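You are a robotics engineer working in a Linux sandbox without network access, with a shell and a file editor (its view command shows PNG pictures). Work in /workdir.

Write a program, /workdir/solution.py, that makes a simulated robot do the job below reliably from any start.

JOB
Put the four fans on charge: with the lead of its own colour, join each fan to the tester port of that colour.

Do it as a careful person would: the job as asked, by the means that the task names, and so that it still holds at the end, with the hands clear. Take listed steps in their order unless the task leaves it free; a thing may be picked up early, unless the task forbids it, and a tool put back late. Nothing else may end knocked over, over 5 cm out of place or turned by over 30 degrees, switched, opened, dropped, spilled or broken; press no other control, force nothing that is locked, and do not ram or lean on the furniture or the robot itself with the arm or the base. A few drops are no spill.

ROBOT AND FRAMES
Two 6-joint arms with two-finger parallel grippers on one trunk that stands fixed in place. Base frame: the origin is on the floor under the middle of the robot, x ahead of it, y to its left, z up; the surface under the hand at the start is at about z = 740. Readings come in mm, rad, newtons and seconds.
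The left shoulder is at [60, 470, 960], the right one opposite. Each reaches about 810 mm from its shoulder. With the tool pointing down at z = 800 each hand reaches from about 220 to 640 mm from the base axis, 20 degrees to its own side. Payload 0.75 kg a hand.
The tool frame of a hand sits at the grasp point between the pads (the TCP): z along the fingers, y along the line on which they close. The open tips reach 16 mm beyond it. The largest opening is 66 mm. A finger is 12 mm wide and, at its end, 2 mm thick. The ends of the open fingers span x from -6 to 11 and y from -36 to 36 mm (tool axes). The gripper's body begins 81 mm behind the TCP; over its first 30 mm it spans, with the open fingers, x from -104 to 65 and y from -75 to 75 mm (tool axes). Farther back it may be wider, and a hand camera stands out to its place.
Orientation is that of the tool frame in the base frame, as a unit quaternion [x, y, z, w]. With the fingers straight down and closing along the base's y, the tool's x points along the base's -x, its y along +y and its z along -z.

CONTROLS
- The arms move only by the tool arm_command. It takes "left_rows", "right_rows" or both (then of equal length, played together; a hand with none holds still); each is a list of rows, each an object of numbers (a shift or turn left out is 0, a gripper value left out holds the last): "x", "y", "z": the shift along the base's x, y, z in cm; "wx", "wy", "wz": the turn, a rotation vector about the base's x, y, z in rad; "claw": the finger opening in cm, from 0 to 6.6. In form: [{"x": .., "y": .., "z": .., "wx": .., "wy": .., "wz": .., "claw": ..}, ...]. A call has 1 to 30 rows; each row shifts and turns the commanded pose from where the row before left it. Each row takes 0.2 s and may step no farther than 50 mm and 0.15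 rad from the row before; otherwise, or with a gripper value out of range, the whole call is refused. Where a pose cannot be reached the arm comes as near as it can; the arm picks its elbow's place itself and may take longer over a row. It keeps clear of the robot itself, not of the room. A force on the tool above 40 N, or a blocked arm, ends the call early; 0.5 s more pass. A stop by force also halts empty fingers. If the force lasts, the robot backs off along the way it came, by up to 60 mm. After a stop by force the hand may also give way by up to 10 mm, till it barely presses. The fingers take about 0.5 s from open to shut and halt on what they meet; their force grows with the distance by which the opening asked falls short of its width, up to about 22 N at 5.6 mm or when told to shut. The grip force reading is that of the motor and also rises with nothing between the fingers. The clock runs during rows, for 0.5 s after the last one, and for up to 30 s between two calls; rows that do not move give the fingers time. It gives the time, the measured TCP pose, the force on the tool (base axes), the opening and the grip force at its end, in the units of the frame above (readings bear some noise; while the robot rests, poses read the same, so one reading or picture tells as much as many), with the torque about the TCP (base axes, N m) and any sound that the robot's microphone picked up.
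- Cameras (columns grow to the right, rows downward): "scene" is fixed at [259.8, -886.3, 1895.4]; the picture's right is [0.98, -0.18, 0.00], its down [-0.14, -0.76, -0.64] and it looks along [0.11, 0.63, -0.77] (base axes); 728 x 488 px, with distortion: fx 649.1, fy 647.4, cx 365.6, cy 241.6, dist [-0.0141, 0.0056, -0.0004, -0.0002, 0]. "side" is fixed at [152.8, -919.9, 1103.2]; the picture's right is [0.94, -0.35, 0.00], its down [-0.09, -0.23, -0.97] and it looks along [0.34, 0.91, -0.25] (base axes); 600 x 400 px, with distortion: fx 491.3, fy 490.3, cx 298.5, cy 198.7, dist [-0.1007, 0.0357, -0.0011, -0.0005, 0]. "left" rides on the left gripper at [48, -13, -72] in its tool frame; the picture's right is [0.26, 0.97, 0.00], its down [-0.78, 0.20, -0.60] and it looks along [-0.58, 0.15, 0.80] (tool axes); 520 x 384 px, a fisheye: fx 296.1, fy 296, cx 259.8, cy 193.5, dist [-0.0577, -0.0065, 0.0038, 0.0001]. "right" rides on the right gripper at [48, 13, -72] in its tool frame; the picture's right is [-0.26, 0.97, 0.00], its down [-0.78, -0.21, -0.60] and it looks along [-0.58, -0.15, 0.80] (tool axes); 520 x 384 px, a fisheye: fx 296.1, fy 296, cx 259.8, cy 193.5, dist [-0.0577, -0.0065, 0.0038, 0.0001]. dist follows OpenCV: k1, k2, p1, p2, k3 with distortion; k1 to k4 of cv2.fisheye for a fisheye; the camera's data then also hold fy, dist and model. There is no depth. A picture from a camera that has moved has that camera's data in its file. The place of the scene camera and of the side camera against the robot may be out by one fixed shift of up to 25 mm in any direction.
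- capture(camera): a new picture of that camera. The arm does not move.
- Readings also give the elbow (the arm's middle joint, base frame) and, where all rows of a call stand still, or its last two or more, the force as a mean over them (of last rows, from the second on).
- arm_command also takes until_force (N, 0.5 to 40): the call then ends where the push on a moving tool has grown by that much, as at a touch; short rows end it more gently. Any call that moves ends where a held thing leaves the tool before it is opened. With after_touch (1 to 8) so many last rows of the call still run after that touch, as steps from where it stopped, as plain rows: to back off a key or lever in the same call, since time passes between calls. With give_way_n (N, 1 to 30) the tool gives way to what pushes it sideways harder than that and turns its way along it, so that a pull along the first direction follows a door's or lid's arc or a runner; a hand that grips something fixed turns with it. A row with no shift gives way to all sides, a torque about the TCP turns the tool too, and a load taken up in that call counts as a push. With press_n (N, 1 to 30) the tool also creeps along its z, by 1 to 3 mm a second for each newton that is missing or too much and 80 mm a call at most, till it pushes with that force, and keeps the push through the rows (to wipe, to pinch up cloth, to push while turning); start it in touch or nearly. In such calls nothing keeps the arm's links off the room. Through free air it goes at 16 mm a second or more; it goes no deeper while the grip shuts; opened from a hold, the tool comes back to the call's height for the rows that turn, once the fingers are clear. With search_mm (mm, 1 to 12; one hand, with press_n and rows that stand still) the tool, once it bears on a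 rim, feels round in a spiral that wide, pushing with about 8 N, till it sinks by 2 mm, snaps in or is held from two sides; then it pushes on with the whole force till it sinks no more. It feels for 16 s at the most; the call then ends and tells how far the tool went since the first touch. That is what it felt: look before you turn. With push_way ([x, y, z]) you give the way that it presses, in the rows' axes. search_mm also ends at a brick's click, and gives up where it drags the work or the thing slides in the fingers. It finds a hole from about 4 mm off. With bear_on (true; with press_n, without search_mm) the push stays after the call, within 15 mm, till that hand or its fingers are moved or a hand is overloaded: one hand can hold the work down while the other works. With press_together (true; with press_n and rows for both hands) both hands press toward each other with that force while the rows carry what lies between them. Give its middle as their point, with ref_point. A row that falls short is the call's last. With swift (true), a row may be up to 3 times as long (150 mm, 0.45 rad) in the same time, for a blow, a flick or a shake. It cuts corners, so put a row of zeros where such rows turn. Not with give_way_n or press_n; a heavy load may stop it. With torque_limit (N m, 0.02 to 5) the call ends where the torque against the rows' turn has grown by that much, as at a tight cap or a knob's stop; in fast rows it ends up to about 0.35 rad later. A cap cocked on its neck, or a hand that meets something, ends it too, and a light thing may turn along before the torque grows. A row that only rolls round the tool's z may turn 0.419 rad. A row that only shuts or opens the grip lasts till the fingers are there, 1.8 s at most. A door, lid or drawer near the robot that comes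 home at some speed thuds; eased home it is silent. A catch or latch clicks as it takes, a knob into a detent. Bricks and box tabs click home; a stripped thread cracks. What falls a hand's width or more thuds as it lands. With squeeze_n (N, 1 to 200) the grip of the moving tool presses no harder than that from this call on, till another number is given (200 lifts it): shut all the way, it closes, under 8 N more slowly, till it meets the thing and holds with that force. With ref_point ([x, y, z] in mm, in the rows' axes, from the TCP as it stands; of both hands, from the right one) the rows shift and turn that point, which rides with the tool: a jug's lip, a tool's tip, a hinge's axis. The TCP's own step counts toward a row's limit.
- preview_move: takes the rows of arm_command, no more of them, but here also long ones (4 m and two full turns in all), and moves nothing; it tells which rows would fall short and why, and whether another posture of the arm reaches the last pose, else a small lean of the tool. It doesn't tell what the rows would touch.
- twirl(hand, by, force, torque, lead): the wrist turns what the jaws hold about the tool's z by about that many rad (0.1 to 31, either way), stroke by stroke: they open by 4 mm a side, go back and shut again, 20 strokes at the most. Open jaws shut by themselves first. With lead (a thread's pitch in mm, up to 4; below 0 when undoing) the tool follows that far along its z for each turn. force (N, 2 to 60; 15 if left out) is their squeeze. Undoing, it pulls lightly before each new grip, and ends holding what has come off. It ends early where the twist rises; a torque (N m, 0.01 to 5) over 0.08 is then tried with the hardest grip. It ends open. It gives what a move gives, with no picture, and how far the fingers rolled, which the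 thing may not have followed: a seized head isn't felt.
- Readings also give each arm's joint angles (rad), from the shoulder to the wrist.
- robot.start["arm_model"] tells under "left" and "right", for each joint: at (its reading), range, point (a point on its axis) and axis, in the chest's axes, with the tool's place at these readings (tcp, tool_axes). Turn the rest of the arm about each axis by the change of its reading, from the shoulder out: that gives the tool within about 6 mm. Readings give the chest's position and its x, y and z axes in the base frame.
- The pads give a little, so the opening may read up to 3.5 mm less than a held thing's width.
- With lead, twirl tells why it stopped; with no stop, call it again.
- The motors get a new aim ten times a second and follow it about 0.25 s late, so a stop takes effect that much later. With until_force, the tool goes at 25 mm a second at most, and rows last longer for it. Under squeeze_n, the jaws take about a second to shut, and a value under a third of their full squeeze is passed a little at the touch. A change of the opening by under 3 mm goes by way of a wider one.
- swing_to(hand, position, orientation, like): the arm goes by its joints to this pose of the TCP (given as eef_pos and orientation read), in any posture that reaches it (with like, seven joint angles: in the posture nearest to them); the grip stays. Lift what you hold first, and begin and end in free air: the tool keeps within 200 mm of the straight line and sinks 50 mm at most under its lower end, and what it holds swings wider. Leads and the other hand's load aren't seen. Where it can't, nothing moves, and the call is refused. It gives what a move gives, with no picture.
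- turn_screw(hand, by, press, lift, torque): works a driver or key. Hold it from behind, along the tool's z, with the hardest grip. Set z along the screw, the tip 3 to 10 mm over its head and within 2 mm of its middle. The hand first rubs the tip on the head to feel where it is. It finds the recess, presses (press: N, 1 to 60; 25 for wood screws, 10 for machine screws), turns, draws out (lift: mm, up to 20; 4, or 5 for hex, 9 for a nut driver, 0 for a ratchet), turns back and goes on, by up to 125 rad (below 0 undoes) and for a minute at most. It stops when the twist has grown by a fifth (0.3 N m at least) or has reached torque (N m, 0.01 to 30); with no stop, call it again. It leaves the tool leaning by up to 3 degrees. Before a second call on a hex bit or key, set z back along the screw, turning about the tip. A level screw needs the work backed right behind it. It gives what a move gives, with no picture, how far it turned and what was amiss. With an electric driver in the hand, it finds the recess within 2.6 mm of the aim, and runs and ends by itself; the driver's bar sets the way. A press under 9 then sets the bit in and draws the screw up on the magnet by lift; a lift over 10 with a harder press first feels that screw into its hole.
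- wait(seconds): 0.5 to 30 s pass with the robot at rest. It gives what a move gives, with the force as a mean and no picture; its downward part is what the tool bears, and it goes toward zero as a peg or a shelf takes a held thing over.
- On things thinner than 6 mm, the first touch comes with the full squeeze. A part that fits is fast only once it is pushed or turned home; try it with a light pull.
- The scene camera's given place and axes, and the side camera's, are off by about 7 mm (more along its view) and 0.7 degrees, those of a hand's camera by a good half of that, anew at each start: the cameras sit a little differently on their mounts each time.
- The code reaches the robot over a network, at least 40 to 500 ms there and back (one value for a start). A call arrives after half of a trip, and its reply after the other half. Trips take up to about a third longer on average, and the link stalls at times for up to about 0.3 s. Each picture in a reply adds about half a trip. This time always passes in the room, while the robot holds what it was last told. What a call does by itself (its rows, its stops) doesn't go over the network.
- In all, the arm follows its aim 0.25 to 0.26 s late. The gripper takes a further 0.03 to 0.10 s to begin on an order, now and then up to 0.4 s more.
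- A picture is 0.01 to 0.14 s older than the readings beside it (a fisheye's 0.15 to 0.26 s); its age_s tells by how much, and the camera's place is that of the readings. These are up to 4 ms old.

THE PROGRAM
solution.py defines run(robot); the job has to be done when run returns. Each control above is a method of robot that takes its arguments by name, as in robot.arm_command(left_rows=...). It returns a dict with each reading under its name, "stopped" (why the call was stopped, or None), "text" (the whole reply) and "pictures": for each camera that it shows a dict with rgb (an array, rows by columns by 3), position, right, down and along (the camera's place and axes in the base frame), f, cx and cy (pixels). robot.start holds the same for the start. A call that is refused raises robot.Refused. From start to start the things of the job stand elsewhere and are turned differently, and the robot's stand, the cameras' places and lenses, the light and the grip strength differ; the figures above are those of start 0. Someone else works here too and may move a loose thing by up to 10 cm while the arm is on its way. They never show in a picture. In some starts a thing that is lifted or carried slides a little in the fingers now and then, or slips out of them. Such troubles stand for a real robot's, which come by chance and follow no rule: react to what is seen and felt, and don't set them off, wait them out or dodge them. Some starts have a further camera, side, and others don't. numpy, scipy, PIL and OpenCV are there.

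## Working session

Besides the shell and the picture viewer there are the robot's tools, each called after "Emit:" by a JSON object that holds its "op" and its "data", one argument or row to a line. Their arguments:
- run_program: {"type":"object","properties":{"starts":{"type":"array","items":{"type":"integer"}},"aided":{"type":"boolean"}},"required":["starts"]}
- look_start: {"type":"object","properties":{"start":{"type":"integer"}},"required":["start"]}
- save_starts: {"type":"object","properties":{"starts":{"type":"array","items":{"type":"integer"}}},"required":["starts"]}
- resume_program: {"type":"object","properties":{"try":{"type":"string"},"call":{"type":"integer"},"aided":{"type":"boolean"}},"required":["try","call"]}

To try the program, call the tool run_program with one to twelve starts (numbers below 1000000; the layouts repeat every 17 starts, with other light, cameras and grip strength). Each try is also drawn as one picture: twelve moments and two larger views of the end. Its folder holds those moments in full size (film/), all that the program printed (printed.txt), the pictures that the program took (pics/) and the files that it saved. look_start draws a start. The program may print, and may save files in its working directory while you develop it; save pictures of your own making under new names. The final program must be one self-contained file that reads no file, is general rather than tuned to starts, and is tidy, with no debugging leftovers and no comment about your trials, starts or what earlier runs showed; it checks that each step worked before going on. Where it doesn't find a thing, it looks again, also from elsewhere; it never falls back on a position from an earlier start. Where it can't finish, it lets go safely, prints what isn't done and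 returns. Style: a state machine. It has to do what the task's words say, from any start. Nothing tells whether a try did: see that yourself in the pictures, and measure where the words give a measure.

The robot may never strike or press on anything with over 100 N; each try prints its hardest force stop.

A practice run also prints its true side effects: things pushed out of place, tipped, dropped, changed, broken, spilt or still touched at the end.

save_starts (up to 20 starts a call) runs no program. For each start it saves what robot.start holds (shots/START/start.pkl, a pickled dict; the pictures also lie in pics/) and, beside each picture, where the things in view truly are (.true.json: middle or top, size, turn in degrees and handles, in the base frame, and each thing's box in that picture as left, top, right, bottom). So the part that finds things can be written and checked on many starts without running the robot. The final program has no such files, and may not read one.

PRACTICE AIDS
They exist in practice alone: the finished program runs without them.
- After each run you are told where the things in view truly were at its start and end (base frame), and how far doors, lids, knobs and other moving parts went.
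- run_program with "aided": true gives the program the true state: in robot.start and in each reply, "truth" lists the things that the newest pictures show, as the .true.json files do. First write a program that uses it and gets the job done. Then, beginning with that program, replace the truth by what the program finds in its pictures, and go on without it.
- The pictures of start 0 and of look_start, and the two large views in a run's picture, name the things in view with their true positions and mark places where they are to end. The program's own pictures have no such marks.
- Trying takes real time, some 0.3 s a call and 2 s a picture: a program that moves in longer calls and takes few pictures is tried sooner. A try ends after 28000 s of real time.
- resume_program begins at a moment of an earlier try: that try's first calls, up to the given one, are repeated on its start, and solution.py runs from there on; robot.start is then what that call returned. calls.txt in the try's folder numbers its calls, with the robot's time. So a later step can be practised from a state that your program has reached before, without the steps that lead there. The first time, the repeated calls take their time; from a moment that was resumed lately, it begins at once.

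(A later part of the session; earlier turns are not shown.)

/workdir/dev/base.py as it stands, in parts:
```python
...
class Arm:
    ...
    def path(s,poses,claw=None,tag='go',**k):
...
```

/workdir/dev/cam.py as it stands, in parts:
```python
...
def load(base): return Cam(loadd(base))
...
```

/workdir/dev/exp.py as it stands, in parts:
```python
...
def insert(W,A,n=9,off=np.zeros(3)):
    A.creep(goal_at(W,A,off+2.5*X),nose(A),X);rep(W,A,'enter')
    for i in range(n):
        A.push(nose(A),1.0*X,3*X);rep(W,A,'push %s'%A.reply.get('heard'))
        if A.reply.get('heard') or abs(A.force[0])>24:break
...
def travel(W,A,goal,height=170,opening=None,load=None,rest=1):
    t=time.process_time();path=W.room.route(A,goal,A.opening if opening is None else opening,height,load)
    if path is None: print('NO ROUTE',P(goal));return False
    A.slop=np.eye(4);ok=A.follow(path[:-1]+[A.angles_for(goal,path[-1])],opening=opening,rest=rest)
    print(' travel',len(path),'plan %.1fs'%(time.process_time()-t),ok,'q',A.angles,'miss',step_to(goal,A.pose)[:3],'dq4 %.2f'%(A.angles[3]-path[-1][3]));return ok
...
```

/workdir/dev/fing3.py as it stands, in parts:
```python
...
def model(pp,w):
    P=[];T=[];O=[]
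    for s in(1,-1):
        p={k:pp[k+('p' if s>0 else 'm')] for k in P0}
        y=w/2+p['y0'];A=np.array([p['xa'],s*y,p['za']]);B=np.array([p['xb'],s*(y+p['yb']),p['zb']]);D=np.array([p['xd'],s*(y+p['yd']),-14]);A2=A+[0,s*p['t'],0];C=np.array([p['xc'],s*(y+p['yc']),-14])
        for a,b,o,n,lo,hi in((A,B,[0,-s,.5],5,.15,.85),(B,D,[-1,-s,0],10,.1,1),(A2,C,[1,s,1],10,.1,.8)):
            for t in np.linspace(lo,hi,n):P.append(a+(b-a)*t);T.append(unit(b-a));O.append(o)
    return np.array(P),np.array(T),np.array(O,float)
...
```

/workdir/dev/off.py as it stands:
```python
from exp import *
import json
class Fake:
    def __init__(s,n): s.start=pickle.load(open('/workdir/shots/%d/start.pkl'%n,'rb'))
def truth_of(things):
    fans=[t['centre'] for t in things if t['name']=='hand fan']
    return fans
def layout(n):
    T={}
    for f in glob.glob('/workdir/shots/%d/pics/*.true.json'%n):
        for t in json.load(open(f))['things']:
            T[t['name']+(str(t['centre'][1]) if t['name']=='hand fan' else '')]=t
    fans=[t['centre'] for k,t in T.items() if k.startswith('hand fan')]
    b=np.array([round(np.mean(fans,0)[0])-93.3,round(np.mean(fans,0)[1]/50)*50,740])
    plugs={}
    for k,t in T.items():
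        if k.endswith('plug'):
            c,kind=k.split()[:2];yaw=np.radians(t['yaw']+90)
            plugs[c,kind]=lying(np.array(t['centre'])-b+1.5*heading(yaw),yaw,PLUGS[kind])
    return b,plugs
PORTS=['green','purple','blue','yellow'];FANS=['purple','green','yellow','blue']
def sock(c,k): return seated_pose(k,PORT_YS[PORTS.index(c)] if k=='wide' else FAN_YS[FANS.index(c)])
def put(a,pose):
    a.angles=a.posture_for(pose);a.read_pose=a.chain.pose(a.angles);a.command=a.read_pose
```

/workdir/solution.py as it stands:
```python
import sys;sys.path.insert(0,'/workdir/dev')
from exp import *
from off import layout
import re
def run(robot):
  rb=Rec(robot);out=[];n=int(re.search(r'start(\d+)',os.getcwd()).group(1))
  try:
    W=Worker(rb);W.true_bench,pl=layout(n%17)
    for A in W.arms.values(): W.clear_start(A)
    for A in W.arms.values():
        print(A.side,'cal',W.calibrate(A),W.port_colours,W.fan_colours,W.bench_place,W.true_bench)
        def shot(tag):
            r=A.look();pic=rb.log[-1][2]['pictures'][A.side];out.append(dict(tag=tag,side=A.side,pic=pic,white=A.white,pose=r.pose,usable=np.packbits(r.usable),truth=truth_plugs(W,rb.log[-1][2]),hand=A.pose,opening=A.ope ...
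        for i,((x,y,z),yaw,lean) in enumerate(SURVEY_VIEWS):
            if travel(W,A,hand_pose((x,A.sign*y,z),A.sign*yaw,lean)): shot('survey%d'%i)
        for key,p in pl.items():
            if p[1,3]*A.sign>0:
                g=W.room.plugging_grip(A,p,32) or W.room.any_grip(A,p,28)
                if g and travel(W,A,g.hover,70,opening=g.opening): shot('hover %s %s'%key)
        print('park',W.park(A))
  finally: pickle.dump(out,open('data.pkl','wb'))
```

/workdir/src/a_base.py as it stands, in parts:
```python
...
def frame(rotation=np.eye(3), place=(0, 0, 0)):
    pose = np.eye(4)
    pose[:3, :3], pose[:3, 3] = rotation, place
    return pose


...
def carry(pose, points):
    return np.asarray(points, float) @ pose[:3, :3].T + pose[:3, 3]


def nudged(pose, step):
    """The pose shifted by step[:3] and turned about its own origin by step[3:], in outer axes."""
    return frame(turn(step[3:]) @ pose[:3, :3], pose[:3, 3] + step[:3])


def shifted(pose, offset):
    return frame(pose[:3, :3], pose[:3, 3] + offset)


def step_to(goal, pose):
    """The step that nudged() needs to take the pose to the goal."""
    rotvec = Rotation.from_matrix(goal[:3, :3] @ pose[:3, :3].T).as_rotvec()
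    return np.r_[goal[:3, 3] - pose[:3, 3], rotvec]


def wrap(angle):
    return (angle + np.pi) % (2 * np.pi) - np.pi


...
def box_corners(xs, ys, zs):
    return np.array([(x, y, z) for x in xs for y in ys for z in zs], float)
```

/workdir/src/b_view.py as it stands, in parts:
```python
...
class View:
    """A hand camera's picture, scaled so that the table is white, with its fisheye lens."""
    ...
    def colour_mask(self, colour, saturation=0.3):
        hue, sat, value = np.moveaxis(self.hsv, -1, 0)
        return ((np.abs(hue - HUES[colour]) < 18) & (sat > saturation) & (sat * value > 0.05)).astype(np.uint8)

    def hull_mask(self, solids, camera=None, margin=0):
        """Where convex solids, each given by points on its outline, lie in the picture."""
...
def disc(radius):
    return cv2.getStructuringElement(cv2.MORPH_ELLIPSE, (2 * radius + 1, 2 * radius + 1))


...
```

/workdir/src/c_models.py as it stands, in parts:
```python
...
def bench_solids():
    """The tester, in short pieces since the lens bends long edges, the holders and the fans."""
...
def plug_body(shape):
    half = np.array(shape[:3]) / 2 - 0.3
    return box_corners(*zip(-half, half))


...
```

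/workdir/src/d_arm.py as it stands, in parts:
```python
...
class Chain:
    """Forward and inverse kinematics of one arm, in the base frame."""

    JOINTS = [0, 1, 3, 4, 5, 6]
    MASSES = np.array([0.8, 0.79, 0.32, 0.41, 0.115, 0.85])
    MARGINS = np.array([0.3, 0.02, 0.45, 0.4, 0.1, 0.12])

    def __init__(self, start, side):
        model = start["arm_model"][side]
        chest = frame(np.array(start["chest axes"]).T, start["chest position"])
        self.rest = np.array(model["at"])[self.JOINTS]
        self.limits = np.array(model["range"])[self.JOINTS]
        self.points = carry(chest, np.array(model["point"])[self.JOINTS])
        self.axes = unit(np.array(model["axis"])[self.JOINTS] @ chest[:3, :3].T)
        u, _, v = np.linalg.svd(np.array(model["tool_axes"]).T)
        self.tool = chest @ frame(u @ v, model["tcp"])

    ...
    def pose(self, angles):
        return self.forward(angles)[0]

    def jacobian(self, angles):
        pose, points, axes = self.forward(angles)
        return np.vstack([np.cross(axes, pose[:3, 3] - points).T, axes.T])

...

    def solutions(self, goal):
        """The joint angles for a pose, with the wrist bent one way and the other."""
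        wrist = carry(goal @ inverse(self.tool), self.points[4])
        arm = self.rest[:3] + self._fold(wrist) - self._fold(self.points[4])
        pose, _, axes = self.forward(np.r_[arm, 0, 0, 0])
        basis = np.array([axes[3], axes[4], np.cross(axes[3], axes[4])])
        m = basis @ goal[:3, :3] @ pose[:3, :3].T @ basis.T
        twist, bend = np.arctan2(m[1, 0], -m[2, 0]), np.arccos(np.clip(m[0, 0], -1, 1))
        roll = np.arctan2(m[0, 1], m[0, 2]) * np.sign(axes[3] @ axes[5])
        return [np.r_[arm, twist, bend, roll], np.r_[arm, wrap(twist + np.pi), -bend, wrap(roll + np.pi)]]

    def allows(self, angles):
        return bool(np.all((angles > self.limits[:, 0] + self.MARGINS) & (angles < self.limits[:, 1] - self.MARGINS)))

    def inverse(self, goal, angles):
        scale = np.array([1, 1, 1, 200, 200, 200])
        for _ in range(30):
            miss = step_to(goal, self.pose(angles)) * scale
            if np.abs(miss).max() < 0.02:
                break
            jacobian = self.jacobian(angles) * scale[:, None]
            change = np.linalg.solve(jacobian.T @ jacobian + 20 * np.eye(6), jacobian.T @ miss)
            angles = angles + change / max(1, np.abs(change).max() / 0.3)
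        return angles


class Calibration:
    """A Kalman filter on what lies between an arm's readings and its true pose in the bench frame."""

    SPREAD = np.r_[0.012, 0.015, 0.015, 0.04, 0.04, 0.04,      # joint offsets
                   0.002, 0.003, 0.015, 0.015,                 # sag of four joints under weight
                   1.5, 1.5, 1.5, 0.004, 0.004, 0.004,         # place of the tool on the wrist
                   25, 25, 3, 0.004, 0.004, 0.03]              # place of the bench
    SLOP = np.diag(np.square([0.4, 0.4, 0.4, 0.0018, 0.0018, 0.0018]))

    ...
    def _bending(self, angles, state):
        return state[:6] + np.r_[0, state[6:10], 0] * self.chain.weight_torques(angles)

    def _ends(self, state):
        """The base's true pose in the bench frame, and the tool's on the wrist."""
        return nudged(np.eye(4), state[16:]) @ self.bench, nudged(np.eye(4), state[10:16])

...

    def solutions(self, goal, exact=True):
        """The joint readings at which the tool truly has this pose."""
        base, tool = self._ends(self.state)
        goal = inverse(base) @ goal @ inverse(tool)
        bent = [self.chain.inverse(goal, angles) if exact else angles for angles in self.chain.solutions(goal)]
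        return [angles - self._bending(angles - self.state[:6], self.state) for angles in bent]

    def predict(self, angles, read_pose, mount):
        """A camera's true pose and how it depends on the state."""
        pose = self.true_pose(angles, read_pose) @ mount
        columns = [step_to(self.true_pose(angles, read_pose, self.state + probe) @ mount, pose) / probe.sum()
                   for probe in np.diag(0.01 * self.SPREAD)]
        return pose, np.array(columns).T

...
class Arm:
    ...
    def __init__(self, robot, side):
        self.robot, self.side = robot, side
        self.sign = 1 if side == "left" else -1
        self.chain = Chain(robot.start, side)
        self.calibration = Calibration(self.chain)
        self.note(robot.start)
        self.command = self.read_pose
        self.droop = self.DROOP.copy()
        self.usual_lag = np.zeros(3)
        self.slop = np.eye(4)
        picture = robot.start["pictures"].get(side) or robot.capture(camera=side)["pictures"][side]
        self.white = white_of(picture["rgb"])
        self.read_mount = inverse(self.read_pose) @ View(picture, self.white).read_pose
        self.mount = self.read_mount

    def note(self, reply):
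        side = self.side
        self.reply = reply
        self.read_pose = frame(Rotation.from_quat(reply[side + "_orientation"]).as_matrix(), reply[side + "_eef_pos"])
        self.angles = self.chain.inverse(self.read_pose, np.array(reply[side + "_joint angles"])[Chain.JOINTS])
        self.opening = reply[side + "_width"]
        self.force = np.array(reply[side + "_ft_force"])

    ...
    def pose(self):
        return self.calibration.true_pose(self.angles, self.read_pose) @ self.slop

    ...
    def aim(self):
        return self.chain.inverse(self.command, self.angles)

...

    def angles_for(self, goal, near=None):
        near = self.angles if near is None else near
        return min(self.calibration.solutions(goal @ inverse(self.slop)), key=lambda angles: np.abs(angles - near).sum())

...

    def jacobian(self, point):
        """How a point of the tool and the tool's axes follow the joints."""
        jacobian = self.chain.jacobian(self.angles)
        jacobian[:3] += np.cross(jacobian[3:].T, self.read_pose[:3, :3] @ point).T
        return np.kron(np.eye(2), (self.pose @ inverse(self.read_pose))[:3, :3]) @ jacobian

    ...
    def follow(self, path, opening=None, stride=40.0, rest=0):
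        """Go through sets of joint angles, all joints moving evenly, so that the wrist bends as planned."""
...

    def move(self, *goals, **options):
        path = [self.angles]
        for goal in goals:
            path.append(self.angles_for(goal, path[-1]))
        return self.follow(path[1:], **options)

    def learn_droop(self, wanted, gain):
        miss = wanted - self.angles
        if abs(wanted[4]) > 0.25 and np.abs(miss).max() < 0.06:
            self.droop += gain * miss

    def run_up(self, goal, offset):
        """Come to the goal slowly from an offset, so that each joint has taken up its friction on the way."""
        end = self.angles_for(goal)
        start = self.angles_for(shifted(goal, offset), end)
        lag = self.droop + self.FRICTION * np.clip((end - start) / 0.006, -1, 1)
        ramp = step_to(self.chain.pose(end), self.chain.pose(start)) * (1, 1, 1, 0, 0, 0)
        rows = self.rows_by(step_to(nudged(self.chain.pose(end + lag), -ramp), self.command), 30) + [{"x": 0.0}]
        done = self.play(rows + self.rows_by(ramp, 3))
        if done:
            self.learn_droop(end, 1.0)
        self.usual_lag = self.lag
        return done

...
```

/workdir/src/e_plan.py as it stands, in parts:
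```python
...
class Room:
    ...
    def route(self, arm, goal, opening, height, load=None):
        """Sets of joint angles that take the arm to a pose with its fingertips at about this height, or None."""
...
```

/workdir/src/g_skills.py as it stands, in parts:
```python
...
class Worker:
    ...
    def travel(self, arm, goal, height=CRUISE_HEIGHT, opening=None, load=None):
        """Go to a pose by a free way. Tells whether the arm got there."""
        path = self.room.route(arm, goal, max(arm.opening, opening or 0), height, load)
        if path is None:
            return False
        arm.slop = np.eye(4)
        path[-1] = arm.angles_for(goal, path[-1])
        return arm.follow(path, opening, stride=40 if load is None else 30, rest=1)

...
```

View /workdir/runs/023_start23/film.png

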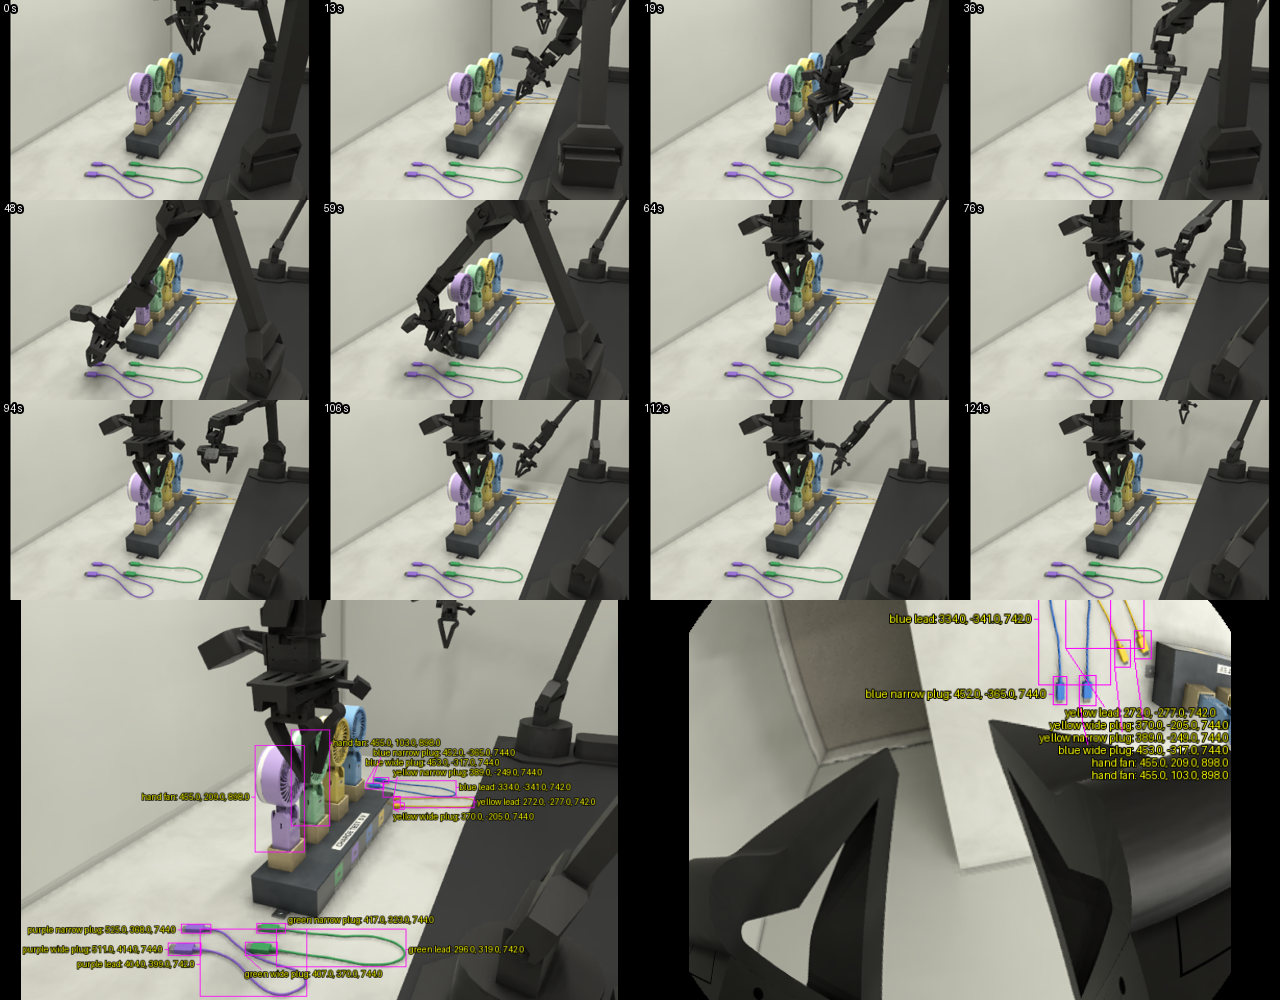

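```bash
cd /workdir; cat >> dev/exp.py <<'E'
def quiet():
    sys.stdout=open('out.txt','w',buffering=1)
E
sed -i 's/  rb=Rec(robot);out=\[\]/  quiet();rb=Rec(robot);out=[]/; s/  finally: pickle.dump(out.*/  finally: rb.dump()/' solution.py
```

```text
(no output)
```

Emit:
{"op": "run_program", "data": {
  "starts": [23],
  "aided": true
}}

```text
start 23: the program ran to its end; ended at 120 s after 60 calls; force stops 0; side effects: none; picture: runs/024_start23/film.png
truly, at the start (base frame, mm): purple lead middle [404.0, 399.0, 742.0]; purple wide plug middle [511.0, 414.0, 744.0], turned -72.0 degrees; purple narrow plug middle [525.0, 368.0, 744.0], turned -72.0 degrees; green lead middle [296.0, 319.0, 742.0]; green wide plug middle [407.0, 370.0, 744.0], turned -77.0 degrees; green narrow plug middle [417.0, 323.0, 744.0], turned -77.0 degrees; yellow lead middle [272.0, -277.0, 742.0]; yellow wide plug middle [370.0, -205.0, 744.0], turned -64.0 degrees; yellow narrow plug middle [389.0, -249.0, 744.0], turned -65.0 degrees; blue lead middle [334.0, -341.0, 742.0]; blue wide plug middle [453.0, -317.0, 744.0], turned -90.0 degrees; blue narrow plug middle [452.0, -365.0, 744.0], turned -90.0 degrees; hand fan middle [455.0, -109.0, 898.0], turned -90.0 degrees; hand fan middle [455.0, -3.0, 898.0], turned -90.0 degrees; hand fan middle [455.0, 103.0, 898.0], turned -90.0 degrees; hand fan middle [455.0, 209.0, 898.0], turned -90.0 degrees
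truly, at the end (base frame, mm): purple lead middle [404.0, 399.0, 742.0]; purple wide plug middle [511.0, 414.0, 744.0], turned -72.0 degrees; purple narrow plug middle [525.0, 368.0, 744.0], turned -72.0 degrees; green lead middle [296.0, 319.0, 742.0]; green wide plug middle [407.0, 370.0, 744.0], turned -77.0 degrees; green narrow plug middle [417.0, 323.0, 744.0], turned -77.0 degrees; yellow lead middle [272.0, -277.0, 742.0]; yellow wide plug middle [370.0, -205.0, 744.0], turned -64.0 degrees; yellow narrow plug middle [389.0, -249.0, 744.0], turned -65.0 degrees; blue lead middle [334.0, -341.0, 742.0]; blue wide plug middle [453.0, -317.0, 744.0], turned -90.0 degrees; blue narrow plug middle [452.0, -365.0, 744.0], turned -90.0 degrees; hand fan middle [455.0, 209.0, 898.0], turned -90.0 degrees; hand fan middle [455.0, 103.0, 898.0], turned -90.0 degrees
```

```bash
cd /workdir; cat > dev/t16.py <<'E'
from exp import *
L=pickle.load(open(sys.argv[1]+'/log.pkl','rb'))
for i,(n,k,r) in enumerate(L):
    if n=='arm_command':
        t=r['text']
        lines=[l for l in t.split('\n') if not any(l.startswith(p) for p in('left_','right_','clock','chest'))]
        if i>=int(sys.argv[2]): print(i,[len(v) for v in k.values()],r['clock'],np.array(r['right_joint angles'])[Chain.JOINTS],' '.join(lines)[:600])
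print(L[-1][2].keys())
E
python dev/t16.py runs/024_start23 48
```

```text
48 [23] 93.8 [ 1.15  0.44  1.38 -0.16  1.57 -0.41] right joints allow a turn about the tool's z of: [3.316, -2.618]
50 [18] 99.3 [ 0.49  0.75  1.03 -0.22  1.4  -1.23] right joints allow a turn about the tool's z of: [4.189, -1.745]
52 [30] 103.6 [ 0.43  0.07  2.46  0.48  0.06 -0.71] right hand out of reach, approached as far as the arm can: row 12 (row 12: the arm can't take that pose from this posture; short by 6.0 mm and 0.035 rad) right joints allow a turn about the tool's z of: [4.363, -2.269]
54 [4] 105.6 [ 0.25  0.07  2.46  1.34  0.14 -1.7 ] right joints allow a turn about the tool's z of: [4.712, -1.396]
56 [24] 112.0 [ 0.14  0.16  2.31  0.69  0.17 -0.76] right joints allow a turn about the tool's z of: [3.84, -2.269]
58 [4] 114.2 [-0.03  0.16  2.33  0.39  0.09 -0.61] right joints allow a turn about the tool's z of: [3.84, -2.618]
60 [17] 119.4 [-0.34 -0.29  1.76  0.06  1.59 -0.45] right joints allow a turn about the tool's z of: [3.491, -2.443]
dict_keys(['stopped', 'text', 'clock', 'left_eef_pos', 'left_orientation', 'left_ft_force', 'left_wrist_torque', 'left_width', 'left_finger_force', 'left_joint angles', 'left_elbow', 'right_eef_pos', 'right_orientation', 'right_ft_force', 'right_wrist_torque', 'right_width', 'right_finger_force', 'right_joint angles', 'right_elbow', "right joints allow a turn about the tool's z of", 'chest position', 'chest axes', 'truth', 'pictures'])
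```

```bash
cd /workdir; cat > dev/t17.py <<'E'
from exp import *
L=pickle.load(open(sys.argv[1]+'/log.pkl','rb'));side=sys.argv[3]
st=L[0][2];c=Chain(st,side)
rp=lambda r:frame(Rotation.from_quat(r[side+"_orientation"]).as_matrix(), r[side+"_eef_pos"])
cmd=rp(st);q=np.array(st[side+'_joint angles'])[Chain.JOINTS]
for i,(n,k,r) in enumerate(L):
    if n=='arm_command' and side+'_rows' in k:
        for j,row in enumerate(k[side+'_rows']):
            cmd=nudged(cmd,np.array([row.get(a,0)*s for a,s in zip(('x','y','z','wx','wy','wz'),(10,10,10,1,1,1))]))
            q=min(c.solutions(cmd),key=lambda a:np.abs(a-q).sum())
            if i==int(sys.argv[2]):print(j+1,q,cmd[:3,3])
        if i==int(sys.argv[2]):print(r['text'],r['stopped'],rp(r)[:3,3])
E
python dev/t17.py runs/024_start23 52 right | cut -c1-200 | grep -v ^left
```

```text
1 [ 0.49  0.68  1.2  -0.26  1.22 -1.09] [ 550.6 -260.6  870. ]
2 [ 0.49  0.63  1.32 -0.28  1.11 -0.96] [ 546.  -266.9  866.2]
3 [ 0.48  0.57  1.43 -0.3   0.99 -0.84] [ 539.4 -273.1  862.5]
4 [ 0.48  0.52  1.55 -0.31  0.88 -0.72] [ 530.5 -279.1  859. ]
5 [ 0.47  0.46  1.67 -0.33  0.77 -0.59] [ 519.5 -284.9  855.6]
6 [ 0.47  0.4   1.79 -0.35  0.65 -0.47] [ 506.2 -290.4  852.3]
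7 [ 0.46  0.35  1.91 -0.37  0.54 -0.34] [ 490.7 -295.5  849.2]
8 [ 0.46  0.29  2.02 -0.39  0.43 -0.22] [ 473.  -300.3  846.3]
9 [ 0.45  0.24  2.14 -0.4   0.31 -0.1 ] [ 453.1 -304.7  843.7]
10 [ 0.45  0.18  2.26 -0.42  0.2   0.03] [ 431.1 -308.7  841.4]
11 [ 0.44  0.13  2.38 -0.44  0.08  0.15] [ 407.1 -312.5  839.5]
12 [ 0.44  0.07  2.5  -0.46 -0.03  0.27] [ 381.1 -316.   838.1]
13 [ 0.43  0.02  2.62 -0.48 -0.14  0.4 ] [ 353.4 -319.3  837.2]
14 [ 0.43  0.02  2.62 -0.48 -0.14  0.4 ] [ 353.4 -319.3  837.2]
15 [ 0.46  0.04  2.6  -0.35 -0.15  0.29] [ 357.6 -310.   837.2]
16 [ 0.49  0.06  2.58 -0.22 -0.16  0.19] [ 361.6 -301.   837. ]
17 [ 0.52  0.08  2.56 -0.09 -0.17  0.08] [ 365.2 -292.4  836.4]
18 [ 0.55  0.1   2.54  0.03 -0.18 -0.02] [ 368.5 -284.2  835.5]
19 [ 0.57  0.12  2.52  0.16 -0.19 -0.12] [ 371.3 -276.4  834.2]
20 [ 0.6   0.14  2.5   0.29 -0.2  -0.23] [ 373.6 -268.9  832.4]
21 [ 0.63  0.16  2.48  0.42 -0.21 -0.33] [ 375.2 -261.8  830.2]
22 [ 0.66  0.18  2.46  0.54 -0.22 -0.44] [ 376.2 -255.1  827.4]
23 [ 0.68  0.2   2.44  0.67 -0.23 -0.54] [ 376.5 -248.7  824.2]
24 [ 0.71  0.22  2.42  0.8  -0.24 -0.65] [ 376.  -242.6  820.4]
25 [ 0.74  0.24  2.41  0.93 -0.25 -0.75] [ 374.5 -236.8  816.1]
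26 [ 0.77  0.26  2.39  1.06 -0.26 -0.85] [ 372.2 -231.2  811.3]
27 [ 0.79  0.28  2.37  1.18 -0.27 -0.96] [ 368.9 -225.7  806.1]
28 [ 0.82  0.3   2.35  1.31 -0.28 -1.06] [ 364.5 -220.4  800.4]
29 [ 0.85  0.32  2.33  1.44 -0.29 -1.17] [ 359.1 -215.2  794.3]
30 [ 0.85  0.32  2.33  1.44 -0.29 -1.17] [ 359.1 -215.2  794.3]
clock: 103.6
right_eef_pos: [383.9, -317.1, 838.6]
right_orientation: [-0.311, 0.909, 0.041, 0.272]
right_ft_force: [3.8, 2.9, -2.0]
right_wrist_torque: [0.01, 0.08, 0.04]
right_width: 31.8
right_finger_force: 0.1
right_joint angles: [0.428, 0.075, 0.0, 2.461, 0.483, 0.056, -0.709]
right_elbow: [134.8, -437.6, 1254.9]
right hand out of reach, approached as far as the arm can: row 12 (row 12: the arm can't take that pose from this posture; short by 6.0 mm and 0.035 rad)
right joints allow a turn about the tool's z of: [4.363, -2.269]
chest position: [0.1, 0.1, 960.0]
chest axes: [[1.0, 0.0, 0.0], [0.0, 1.0, 0.0], [0.0, 0.0, 1.0]] None [ 383.9 -317.1  838.6]
```

```bash
cd /workdir; cat > solution.py <<'E'
import sys;sys.path.insert(0,'/workdir/dev')
from exp import *
import re
def run(robot):
  quiet();A=Arm(robot,'right');c=A.chain;base=A.command
  def prev(qs):
    A.command=base;rows=[];p=base
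    for q in qs:
        g=c.pose(np.array(q));s=step_to(g,p);p=g
        rows.append(dict(zip(("x","y","z","wx","wy","wz"),map(float,np.r_[s[:3]/10,s[3:]]))))
    r=robot.preview_move(right_rows=rows);return r['text']
  first=True
  for name,a,b in (('A0',[.45,.29,2.02,0,.43,0],[.43,.02,2.62,0,-.2,0]),('A1',[.45,.29,2.02,-.45,.43,0],[.43,.02,2.62,-.45,-.2,.4]),
     ('C0',[.45,.45,2.0,0,.4,0],[.45,.45,2.0,0,-.3,0]),('C1',[.45,.45,2.0,.5,.4,0],[.45,.45,2.0,.5,-.3,0]),('C2',[.45,.45,2.0,1.2,.4,-1],[.45,.45,2.0,1.2,-.3,-1]),
     ('D0',[.45,.2,2.45,0,.4,0],[.45,.2,2.45,0,-.3,0]),('D1',[.45,.2,2.45,.5,.4,0],[.45,.2,2.45,.5,-.3,0]),
     ('E',[.45,.45,2.0,1,.2,-1],[.45,.45,2.0,-1,-.2,1]),('F',[.45,.45,2.0,1,.05,-1],[.45,.45,2.0,-1,.05,1]),('G',[.45,.45,2.0,1,.15,-1],[.45,.45,2.0,-1,.15,1]),('H',[.45,.29,2.02,0,.9,0],[.43,.02,2.62,0,.3,0])):
    for n in (3,6,12,24):
        t=prev(list(np.linspace(a,b,n+1)))
        if first:print(t);first=False
        print(name,n,' '.join(l for l in t.split('\n') if not l.startswith(('left_','right_','clock','chest')))[:330])
E
```

```text
(no output)
```

Emit:
{"op": "resume_program", "data": {
  "try": "006_start0",
  "call": 1,
  "aided": true
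}}

```text
start 0: the program ran to its end; ended at 5 s after 45 calls; force stops 0; side effects: none; picture: runs/025_start0/film.png
truly, at the start (base frame, mm): purple lead middle [317.0, 387.0, 742.0]; purple wide plug middle [434.0, 418.0, 744.0], turned -86.0 degrees; purple narrow plug middle [436.0, 370.0, 744.0], turned -86.0 degrees; green lead middle [428.0, 239.0, 742.0]; green wide plug middle [514.0, 325.0, 744.0], turned -56.0 degrees; green narrow plug middle [540.0, 285.0, 744.0], turned -56.0 degrees; yellow lead middle [291.0, -243.0, 742.0]; yellow wide plug middle [370.0, -151.0, 744.0], turned -52.0 degrees; yellow narrow plug middle [399.0, -190.0, 744.0], turned -52.0 degrees; blue lead middle [513.0, -358.0, 742.0]; blue wide plug middle [629.0, -392.0, 744.0], turned -118.0 degrees; blue narrow plug middle [606.0, -434.0, 744.0], turned -118.0 degrees; hand fan middle [555.0, 159.0, 898.0], turned -90.0 degrees; hand fan middle [555.0, 53.0, 898.0], turned -90.0 degrees; hand fan middle [555.0, -159.0, 898.0], turned -90.0 degrees; hand fan middle [555.0, -53.0, 898.0], turned -90.0 degrees
truly, at the end (base frame, mm): purple lead middle [317.0, 387.0, 742.0]; purple wide plug middle [434.0, 418.0, 744.0], turned -86.0 degrees; purple narrow plug middle [436.0, 370.0, 744.0], turned -86.0 degrees; green lead middle [428.0, 239.0, 742.0]; green wide plug middle [514.0, 325.0, 744.0], turned -56.0 degrees; green narrow plug middle [540.0, 285.0, 744.0], turned -56.0 degrees; yellow lead middle [291.0, -243.0, 742.0]; yellow wide plug middle [370.0, -151.0, 744.0], turned -52.0 degrees; yellow narrow plug middle [399.0, -190.0, 744.0], turned -52.0 degrees; blue lead middle [513.0, -358.0, 742.0]; blue wide plug middle [629.0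, -392.0, 744.0], turned -118.0 degrees; blue narrow plug middle [606.0, -434.0, 744.0], turned -118.0 degrees; hand fan middle [555.0, 159.0, 898.0], turned -90.0 degrees; hand fan middle [555.0, -159.0, 898.0], turned -90.0 degrees; hand fan middle [555.0, -53.0, 898.0], turned -90.0 degrees; hand fan middle [555.0, 53.0, 898.0], turned -90.0 degrees
```

```bash
cd /workdir; cut -c1-260 runs/025_start0/out.txt
```

```text
right hand would fall short: row 4 (row 4: the arm can't take that pose from this posture; short by 36.0 mm and 0.105 rad; another posture of the arm reaches the last pose)
A0 3 right hand would fall short: row 4 (row 4: the arm can't take that pose from this posture; short by 36.0 mm and 0.105 rad; another posture of the arm reaches the last pose)
A0 6 right hand would fall short: row 6, 7 (row 6: the arm can't take that pose from this posture; short by 18.0 mm and 0.052 rad; another posture of the arm reaches the last pose)
A0 12 right hand would fall short: row 10, 11, 12, 13 (row 10: the arm can't take that pose from this posture; short by 6.0 mm and 0.017 rad; another posture of the arm reaches the last pose)
A0 24 right hand would fall short: row 19, 20, 21, 22, 23, 24, 25 (row 19: the arm can't take that pose from this posture; short by 6.0 mm and 0.017 rad; another posture of the arm reaches the last pose)
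A1 3 right hand would fall short: row 3, 4 (row 3: the arm can't take that pose from this posture; short by 4.0 mm and 0.017 rad; another posture of the arm reaches the last pose)
A1 6 right hand would fall short: row 5, 6, 7 (row 5: the arm can't take that pose from this posture; short by 4.0 mm and 0.017 rad; another posture of the arm reaches the last pose)
A1 12 right hand would fall short: row 10, 11, 12, 13 (row 10: the arm can't take that pose from this posture; short by 10.0 mm and 0.035 rad; another posture of the arm reaches the last pose)
A1 24 right hand would fall short: row 18, 19, 20, 21, 22, 23 (row 18: the arm can't take that pose from this posture; short by 4.0 mm and 0.017 rad; another posture of the arm reaches the last pose)
C0 3 right hand would fall short: row 3, 4 (row 3: the arm can't take that pose from this posture; short by 17.0 mm and 0.087 rad; another posture of the arm reaches the last pose)
C0 6 right hand would fall short: row 5, 6, 7 (row 5: the arm can't take that pose from this posture; short by 17.0 mm and 0.087 rad; another posture of the arm reaches the last pose)
C0 12 right hand would fall short: row 8, 9, 10, 11, 12, 13 (row 8: the arm can't take that pose from this posture; short by 6.0 mm and 0.035 rad; another posture of the arm reaches the last pose)
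C0 24 right hand would fall short: row 16, 17, 18, 19, 20, 21, 22, 23, 24 (row 16: the arm can't take that pose from this posture; short by 7.0 mm and 0.035 rad; another posture of the arm reaches the last pose)
C1 3 right hand would fall short: row 3 (row 3: the arm can't take that pose from this posture; short by 11.0 mm and 0.07 rad; another posture of the arm reaches the last pose)
C1 6 right hand would fall short: row 5 (row 5: the arm can't take that pose from this posture; short by 11.0 mm and 0.07 rad; another posture of the arm reaches the last pose)
C1 12 every row is in reach
C1 24 right hand would fall short: row 16 (row 16: the arm can't take that pose from this posture; short by 6.0 mm and 0.035 rad; another posture of the arm reaches the last pose)
C2 3 every row is in reach
C2 6 every row is in reach
C2 12 every row is in reach
C2 24 every row is in reach
D0 3 right hand would fall short: row 3, 4 (row 3: the arm can't take that pose from this posture; short by 16.0 mm and 0.087 rad; another posture of the arm reaches the last pose)
D0 6 right hand would fall short: row 5, 6, 7 (row 5: the arm can't take that pose from this posture; short by 17.0 mm and 0.087 rad; another posture of the arm reaches the last pose)
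D0 12 right hand would fall short: row 9, 10, 11, 12, 13 (row 9: the arm can't take that pose from this posture; short by 10.0 mm and 0.052 rad; another posture of the arm reaches the last pose)
D0 24 right hand would fall short: row 16, 17, 18, 19, 20, 21, 22, 23, 24 (row 16: the arm can't take that pose from this posture; short by 4.0 mm and 0.017 rad; another posture of the arm reaches the last pose)
D1 3 right hand would fall short: row 3 (row 3: the arm can't take that pose from this posture; short by 13.0 mm and 0.07 rad; another posture of the arm reaches the last pose)
D1 6 right hand would fall short: row 5 (row 5: the arm can't take that pose from this posture; short by 15.0 mm and 0.07 rad; another posture of the arm reaches the last pose)
D1 12 right hand would fall short: row 9 (row 9: the arm can't take that pose from this posture; short by 12.0 mm and 0.052 rad; another posture of the arm reaches the last pose)
D1 24 every row is in reach
E 3 right hand would fall short: row 3, 4 (row 3: the arm can't take that pose from this posture; short by 14.0 mm and 0.07 rad; another posture of the arm reaches the last pose)
E 6 right hand would fall short: row 5, 6 (row 5: the arm can't take that pose from this posture; short by 12.0 mm and 0.07 rad; another posture of the arm reaches the last pose)
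E 12 right hand would fall short: row 8, 9, 10 (row 8: the arm can't take that pose from this posture; short by 6.0 mm and 0.035 rad; another posture of the arm reaches the last pose)
E 24 right hand would fall short: row 15, 16, 17 (row 15: the arm can't take that pose from this posture; short by 3.0 mm and 0.017 rad; another posture of the arm reaches the last pose)
F 3 right hand would fall short: row 1 (row 1: the arm can't take that pose from this posture; short by 7.0 mm and 0.017 rad; another posture of the arm reaches the last pose)
F 6 right hand would fall short: row 1 (row 1: the arm can't take that pose from this posture; short by 7.0 mm and 0.017 rad; another posture of the arm reaches the last pose)
F 12 right hand would fall short: row 1 (row 1: the arm can't take that pose from this posture; short by 7.0 mm and 0.017 rad; another posture of the arm reaches the last pose)
F 24 right hand would fall short: row 1 (row 1: the arm can't take that pose from this posture; short by 7.0 mm and 0.017 rad; another posture of the arm reaches the last pose)
G 3 every row is in reach
G 6 every row is in reach
G 12 every row is in reach
G 24 every row is in reach
H 3 every row is in reach
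H 6 every row is in reach
H 12 every row is in reach
H 24 every row is in reach
```

```bash
cd /workdir
python - <<'E'
p='src/d_arm.py';s=open(p).read()
s=s.replace('''    MARGINS = np.array([0.3, 0.02, 0.45, 0.4, 0.1, 0.12])
''','''    MARGINS = np.array([0.3, 0.02, 0.4, 0.12, 0.1, 0.1])
    LEAST_WRIST_BEND = 0.13  # Rows cannot take the wrist through its straight position.
''')
s=s.replace('''        self.limits = np.array(model["range"])[self.JOINTS]
''','''        self.limits = np.array(model["range"])[self.JOINTS] + self.MARGINS[:, None] * (1, -1)
        self.limits[4, 0] = self.LEAST_WRIST_BEND
''')
s=s.replace('''    def solutions(self, goal):
        """The joint angles for a pose, with the wrist bent one way and the other."""''','''    def solve(self, goal):
        """The joint angles for a pose, in closed form."""''')
s=s.replace('''        return [np.r_[arm, twist, bend, roll], np.r_[arm, wrap(twist + np.pi), -bend, wrap(roll + np.pi)]]
''','''        return np.r_[arm, twist, bend, roll]
''')
s=s.replace('''        return bool(np.all((angles > self.limits[:, 0] + self.MARGINS) & (angles < self.limits[:, 1] - self.MARGINS)))''','''        return bool(np.all((angles > self.limits[:, 0]) & (angles < self.limits[:, 1])))''')
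a=s.index('    def solutions(self, goal, exact');b=s.index('    def predict(')
s=s[:a]+'''    def angles_for(self, goal):
        """The joint readings at which the tool truly has this pose."""
        base, tool = self._ends(self.state)
        bent = self.chain.solve(inverse(base) @ goal @ inverse(tool))
        return bent - self._bending(bent - self.state[:6], self.state)

'''+s[b:]
a=s.index('    def angles_for(self, goal, near');b=s.index('    def jacobian(self, point)')
s=s[:a]+'''    def angles_for(self, goal):
        return self.calibration.angles_for(goal @ inverse(self.slop))

    def posture_for(self, goal):
        """The joint angles for a pose, or None if it is out of reach."""
        angles = self.angles_for(goal)
        return angles if self.chain.allows(angles) else None

'''+s[b:]
a=s.index('    def move(');b=s.index('    def learn_droop(')
s=s[:a]+'''    def move(self, *goals, **options):
        """A short move, which is left undone if it would take a joint past its limit."""
        path = [self.angles_for(goal) for goal in goals]
        if np.abs(np.diff([self.angles] + path, axis=0)).max() > np.pi:
            return False
        return self.follow(np.clip(path, *(self.chain.limits + (-0.05, 0.02)).T), **options)

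'''+s[b:]
s=s.replace("start = self.angles_for(shifted(goal, offset), end)","start = self.angles_for(shifted(goal, offset))")
s=s.replace('''                self.command = self.read_pose
                return False
''','''                self.command = self.read_pose
                return False
            if "out of reach" in self.reply["text"]:
                self.command = self.chain.pose(self.angles + self.droop)
                return False
''')
s=s.replace("        if abs(wanted[4]) > 0.25 and np.abs(miss).max() < 0.06:","        if wanted[4] > 0.25 and np.abs(miss).max() < 0.06:")
s=s.replace('''        self.angles = self.chain.inverse(self.read_pose, np.array(reply[side + "_joint angles"])[Chain.JOINTS])''','''        self.angles = self.chain.solve(self.read_pose)''')
s=s.replace("        return self.chain.inverse(self.command, self.angles)","        return self.chain.solve(self.command)")
a=s.index('    def inverse(self, goal, angles)');b=s.index('class Calibration')
s=s[:a].rstrip()+'\n\n\n'+s[b:]
open(p,'w').write(s)
p='src/g_skills.py';s=open(p).read()
s=s.replace('''        path = self.room.route(arm, goal, max(arm.opening, opening or 0), height, load)
        if path is None:
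            return False
        arm.slop = np.eye(4)
        path[-1] = arm.angles_for(goal, path[-1])
        return arm.follow(''','''        arm.slop = np.eye(4)
        path = self.room.route(arm, goal, max(arm.opening, opening or 0), height, load)
        return path is not None and arm.follow(''')
open(p,'w').write(s)
p='dev/exp.py';s=open(p).read()
s=s.replace("A.follow(path[:-1]+[A.angles_for(goal,path[-1])]","A.follow(path")
open(p,'w').write(s)
E
cat > dev/t18.py <<'E'
from off import *
rng=np.random.default_rng(0)
for n in range(17):
  st=Fake(n).start
  for side in('left','right'):
    c=Chain(st,side);e=[]
    for i in range(100):
        q=rng.uniform(c.limits[:,0],c.limits[:,1]);q[0]/=3;q[1]=abs(q[1])/2;q[2]=min(q[2],2.4)
        e.append(np.abs(step_to(c.pose(c.solve(c.pose(q))),c.pose(q))*(1,1,1,1e3,1e3,1e3)).max())
    print(n,side,round(max(e),2),end='|')
E
python dev/t18.py
cat > dev/data.py <<'E'
from exp import *
def records(pat='/workdir/runs/023_*'):
    for d in sorted(glob.glob(pat)):
        for i,r in enumerate(pickle.load(open(d+'/data.pkl','rb'))):
            v=View(r['pic'],r['white']);v.pose=r['pose'];v.usable=np.unpackbits(r['usable']).reshape(v.usable.shape);r['name']='%s/%d %s'%(d.split('start')[-1],i,r['tag']);yield v,r
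E
cat > dev/t19.py <<'E'
from data import *
S={}
for v,r in records():
    free=v.usable&(1-v.hull_mask(bench_solids(),margin=2))
    for (c,k),p in r['truth'].items():
        m=v.hull_mask([carry(p,plug_body(PLUGS[k]))]);mm=cv2.erode(m&free&v.colour_mask(c,.2),disc(2))
        if mm.sum()>60:S.setdefault(c,[]).append(np.r_[np.percentile(v.hsv[mm>0][:,1],[5,50,95]),np.percentile(v.hsv[mm>0][:,0],[5,50,95]),np.percentile(v.hsv[mm>0][:,2],[5,50,95])])
    for c,y in zip(('purple','green','yellow','blue'),FAN_YS):
        m=v.hull_mask([box_corners(HANDLE_XS[:1],(y-10,y+10),(100,125))])&v.usable&v.colour_mask(c,.1)
        if m.sum()>60:S.setdefault('fan'+c,[]).append(np.r_[np.percentile(v.hsv[m>0][:,1],[5,50,95]),np.percentile(v.hsv[m>0][:,0],[5,50,95]),np.percentile(v.hsv[m>0][:,2],[5,50,95])])
for c,a in sorted(S.items()):print(c,len(a),'\n',np.percentile(a,[3,50,97],axis=0))
E
python dev/t19.py
```

```text
0 left 0.33|0 right 0.25|1 left 0.2|1 right 0.12|2 left 0.25|2 right 0.1|3 left 0.22|3 right 0.24|4 left 0.24|4 right 0.38|5 left 0.27|5 right 0.11|6 left 0.21|6 right 0.64|7 left 0.16|7 right 0.15|8 left 0.78|8 right 0.63|9 left 0.15|9 right 0.32|10 left 0.27|10 right 0.31|11 left 0.43|11 right 0.37|12 left 0.26|12 right 0.47|13 left 0.26|13 right 0.59|14 left 0.18|14 right 0.39|15 left 0.2|15 right 0.69|16 left 0.17|16 right 0.15|blue 71 
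 [[  0.54   0.64   0.65 216.5  216.91 218.3    0.37   0.59   0.68]
 [  0.64   0.7    0.74 217.62 218.34 219.25   0.53   0.87   0.96]
 [  0.68   0.72   0.78 218.63 219.12 220.72   0.97   1.13   1.16]]
fanblue 11 
 [[  0.36   0.41   0.42 211.38 212.07 212.7    0.66   0.7    0.72]
 [  0.42   0.45   0.46 212.06 212.63 213.39   0.74   0.78   0.79]
 [  0.44   0.46   0.47 212.27 213.07 214.02   0.8    0.86   0.88]]
fangreen 7 
 [[  0.2    0.23   0.26 129.98 136.29 138.29   0.62   0.65   0.69]
 [  0.22   0.26   0.27 135.35 137.99 139.41   0.71   0.73   0.78]
 [  0.25   0.27   0.28 136.49 138.87 140.78   0.81   0.85   0.88]]
fanpurple 10 
 [[  0.27   0.29   0.3  261.36 262.58 264.35   0.62   0.66   0.68]
 [  0.28   0.3    0.31 262.13 263.29 265.47   0.69   0.74   0.77]
 [  0.29   0.31   0.32 264.01 265.3  267.54   0.76   0.79   0.82]]
fanyellow 8 
 [[ 0.43  0.52  0.54 47.09 47.97 48.8   0.71  0.73  0.76]
 [ 0.47  0.54  0.55 48.07 48.88 49.47  0.77  0.79  0.82]
 [ 0.5   0.55  0.56 48.46 49.15 49.8   0.83  0.86  0.89]]
green 60 
 [[  0.4    0.41   0.42 134.8  138.22 139.28   0.27   0.48   0.58]
 [  0.51   0.55   0.57 138.49 139.56 140.4    0.62   0.76   0.8 ]
 [  0.55   0.58   0.65 140.01 140.84 141.32   0.92   0.94   0.95]]
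purple 68 
 [[  0.42   0.43   0.44 257.51 258.75 259.53   0.36   0.73   0.8 ]
 [  0.47   0.5    0.54 258.53 259.45 260.09   0.58   0.96   1.02]
 [  0.5    0.52   0.58 259.79 260.4  260.9    0.97   1.17   1.21]]
yellow 70 
 [[ 0.56  0.6   0.63 44.3  46.27 46.52  0.42  0.73  0.97]
 [ 0.67  0.76  0.8  46.09 47.33 47.79  0.83  1.11  1.14]
 [ 0.74  0.8   0.9  47.56 49.59 50.39  1.12  1.34  1.38]]
```

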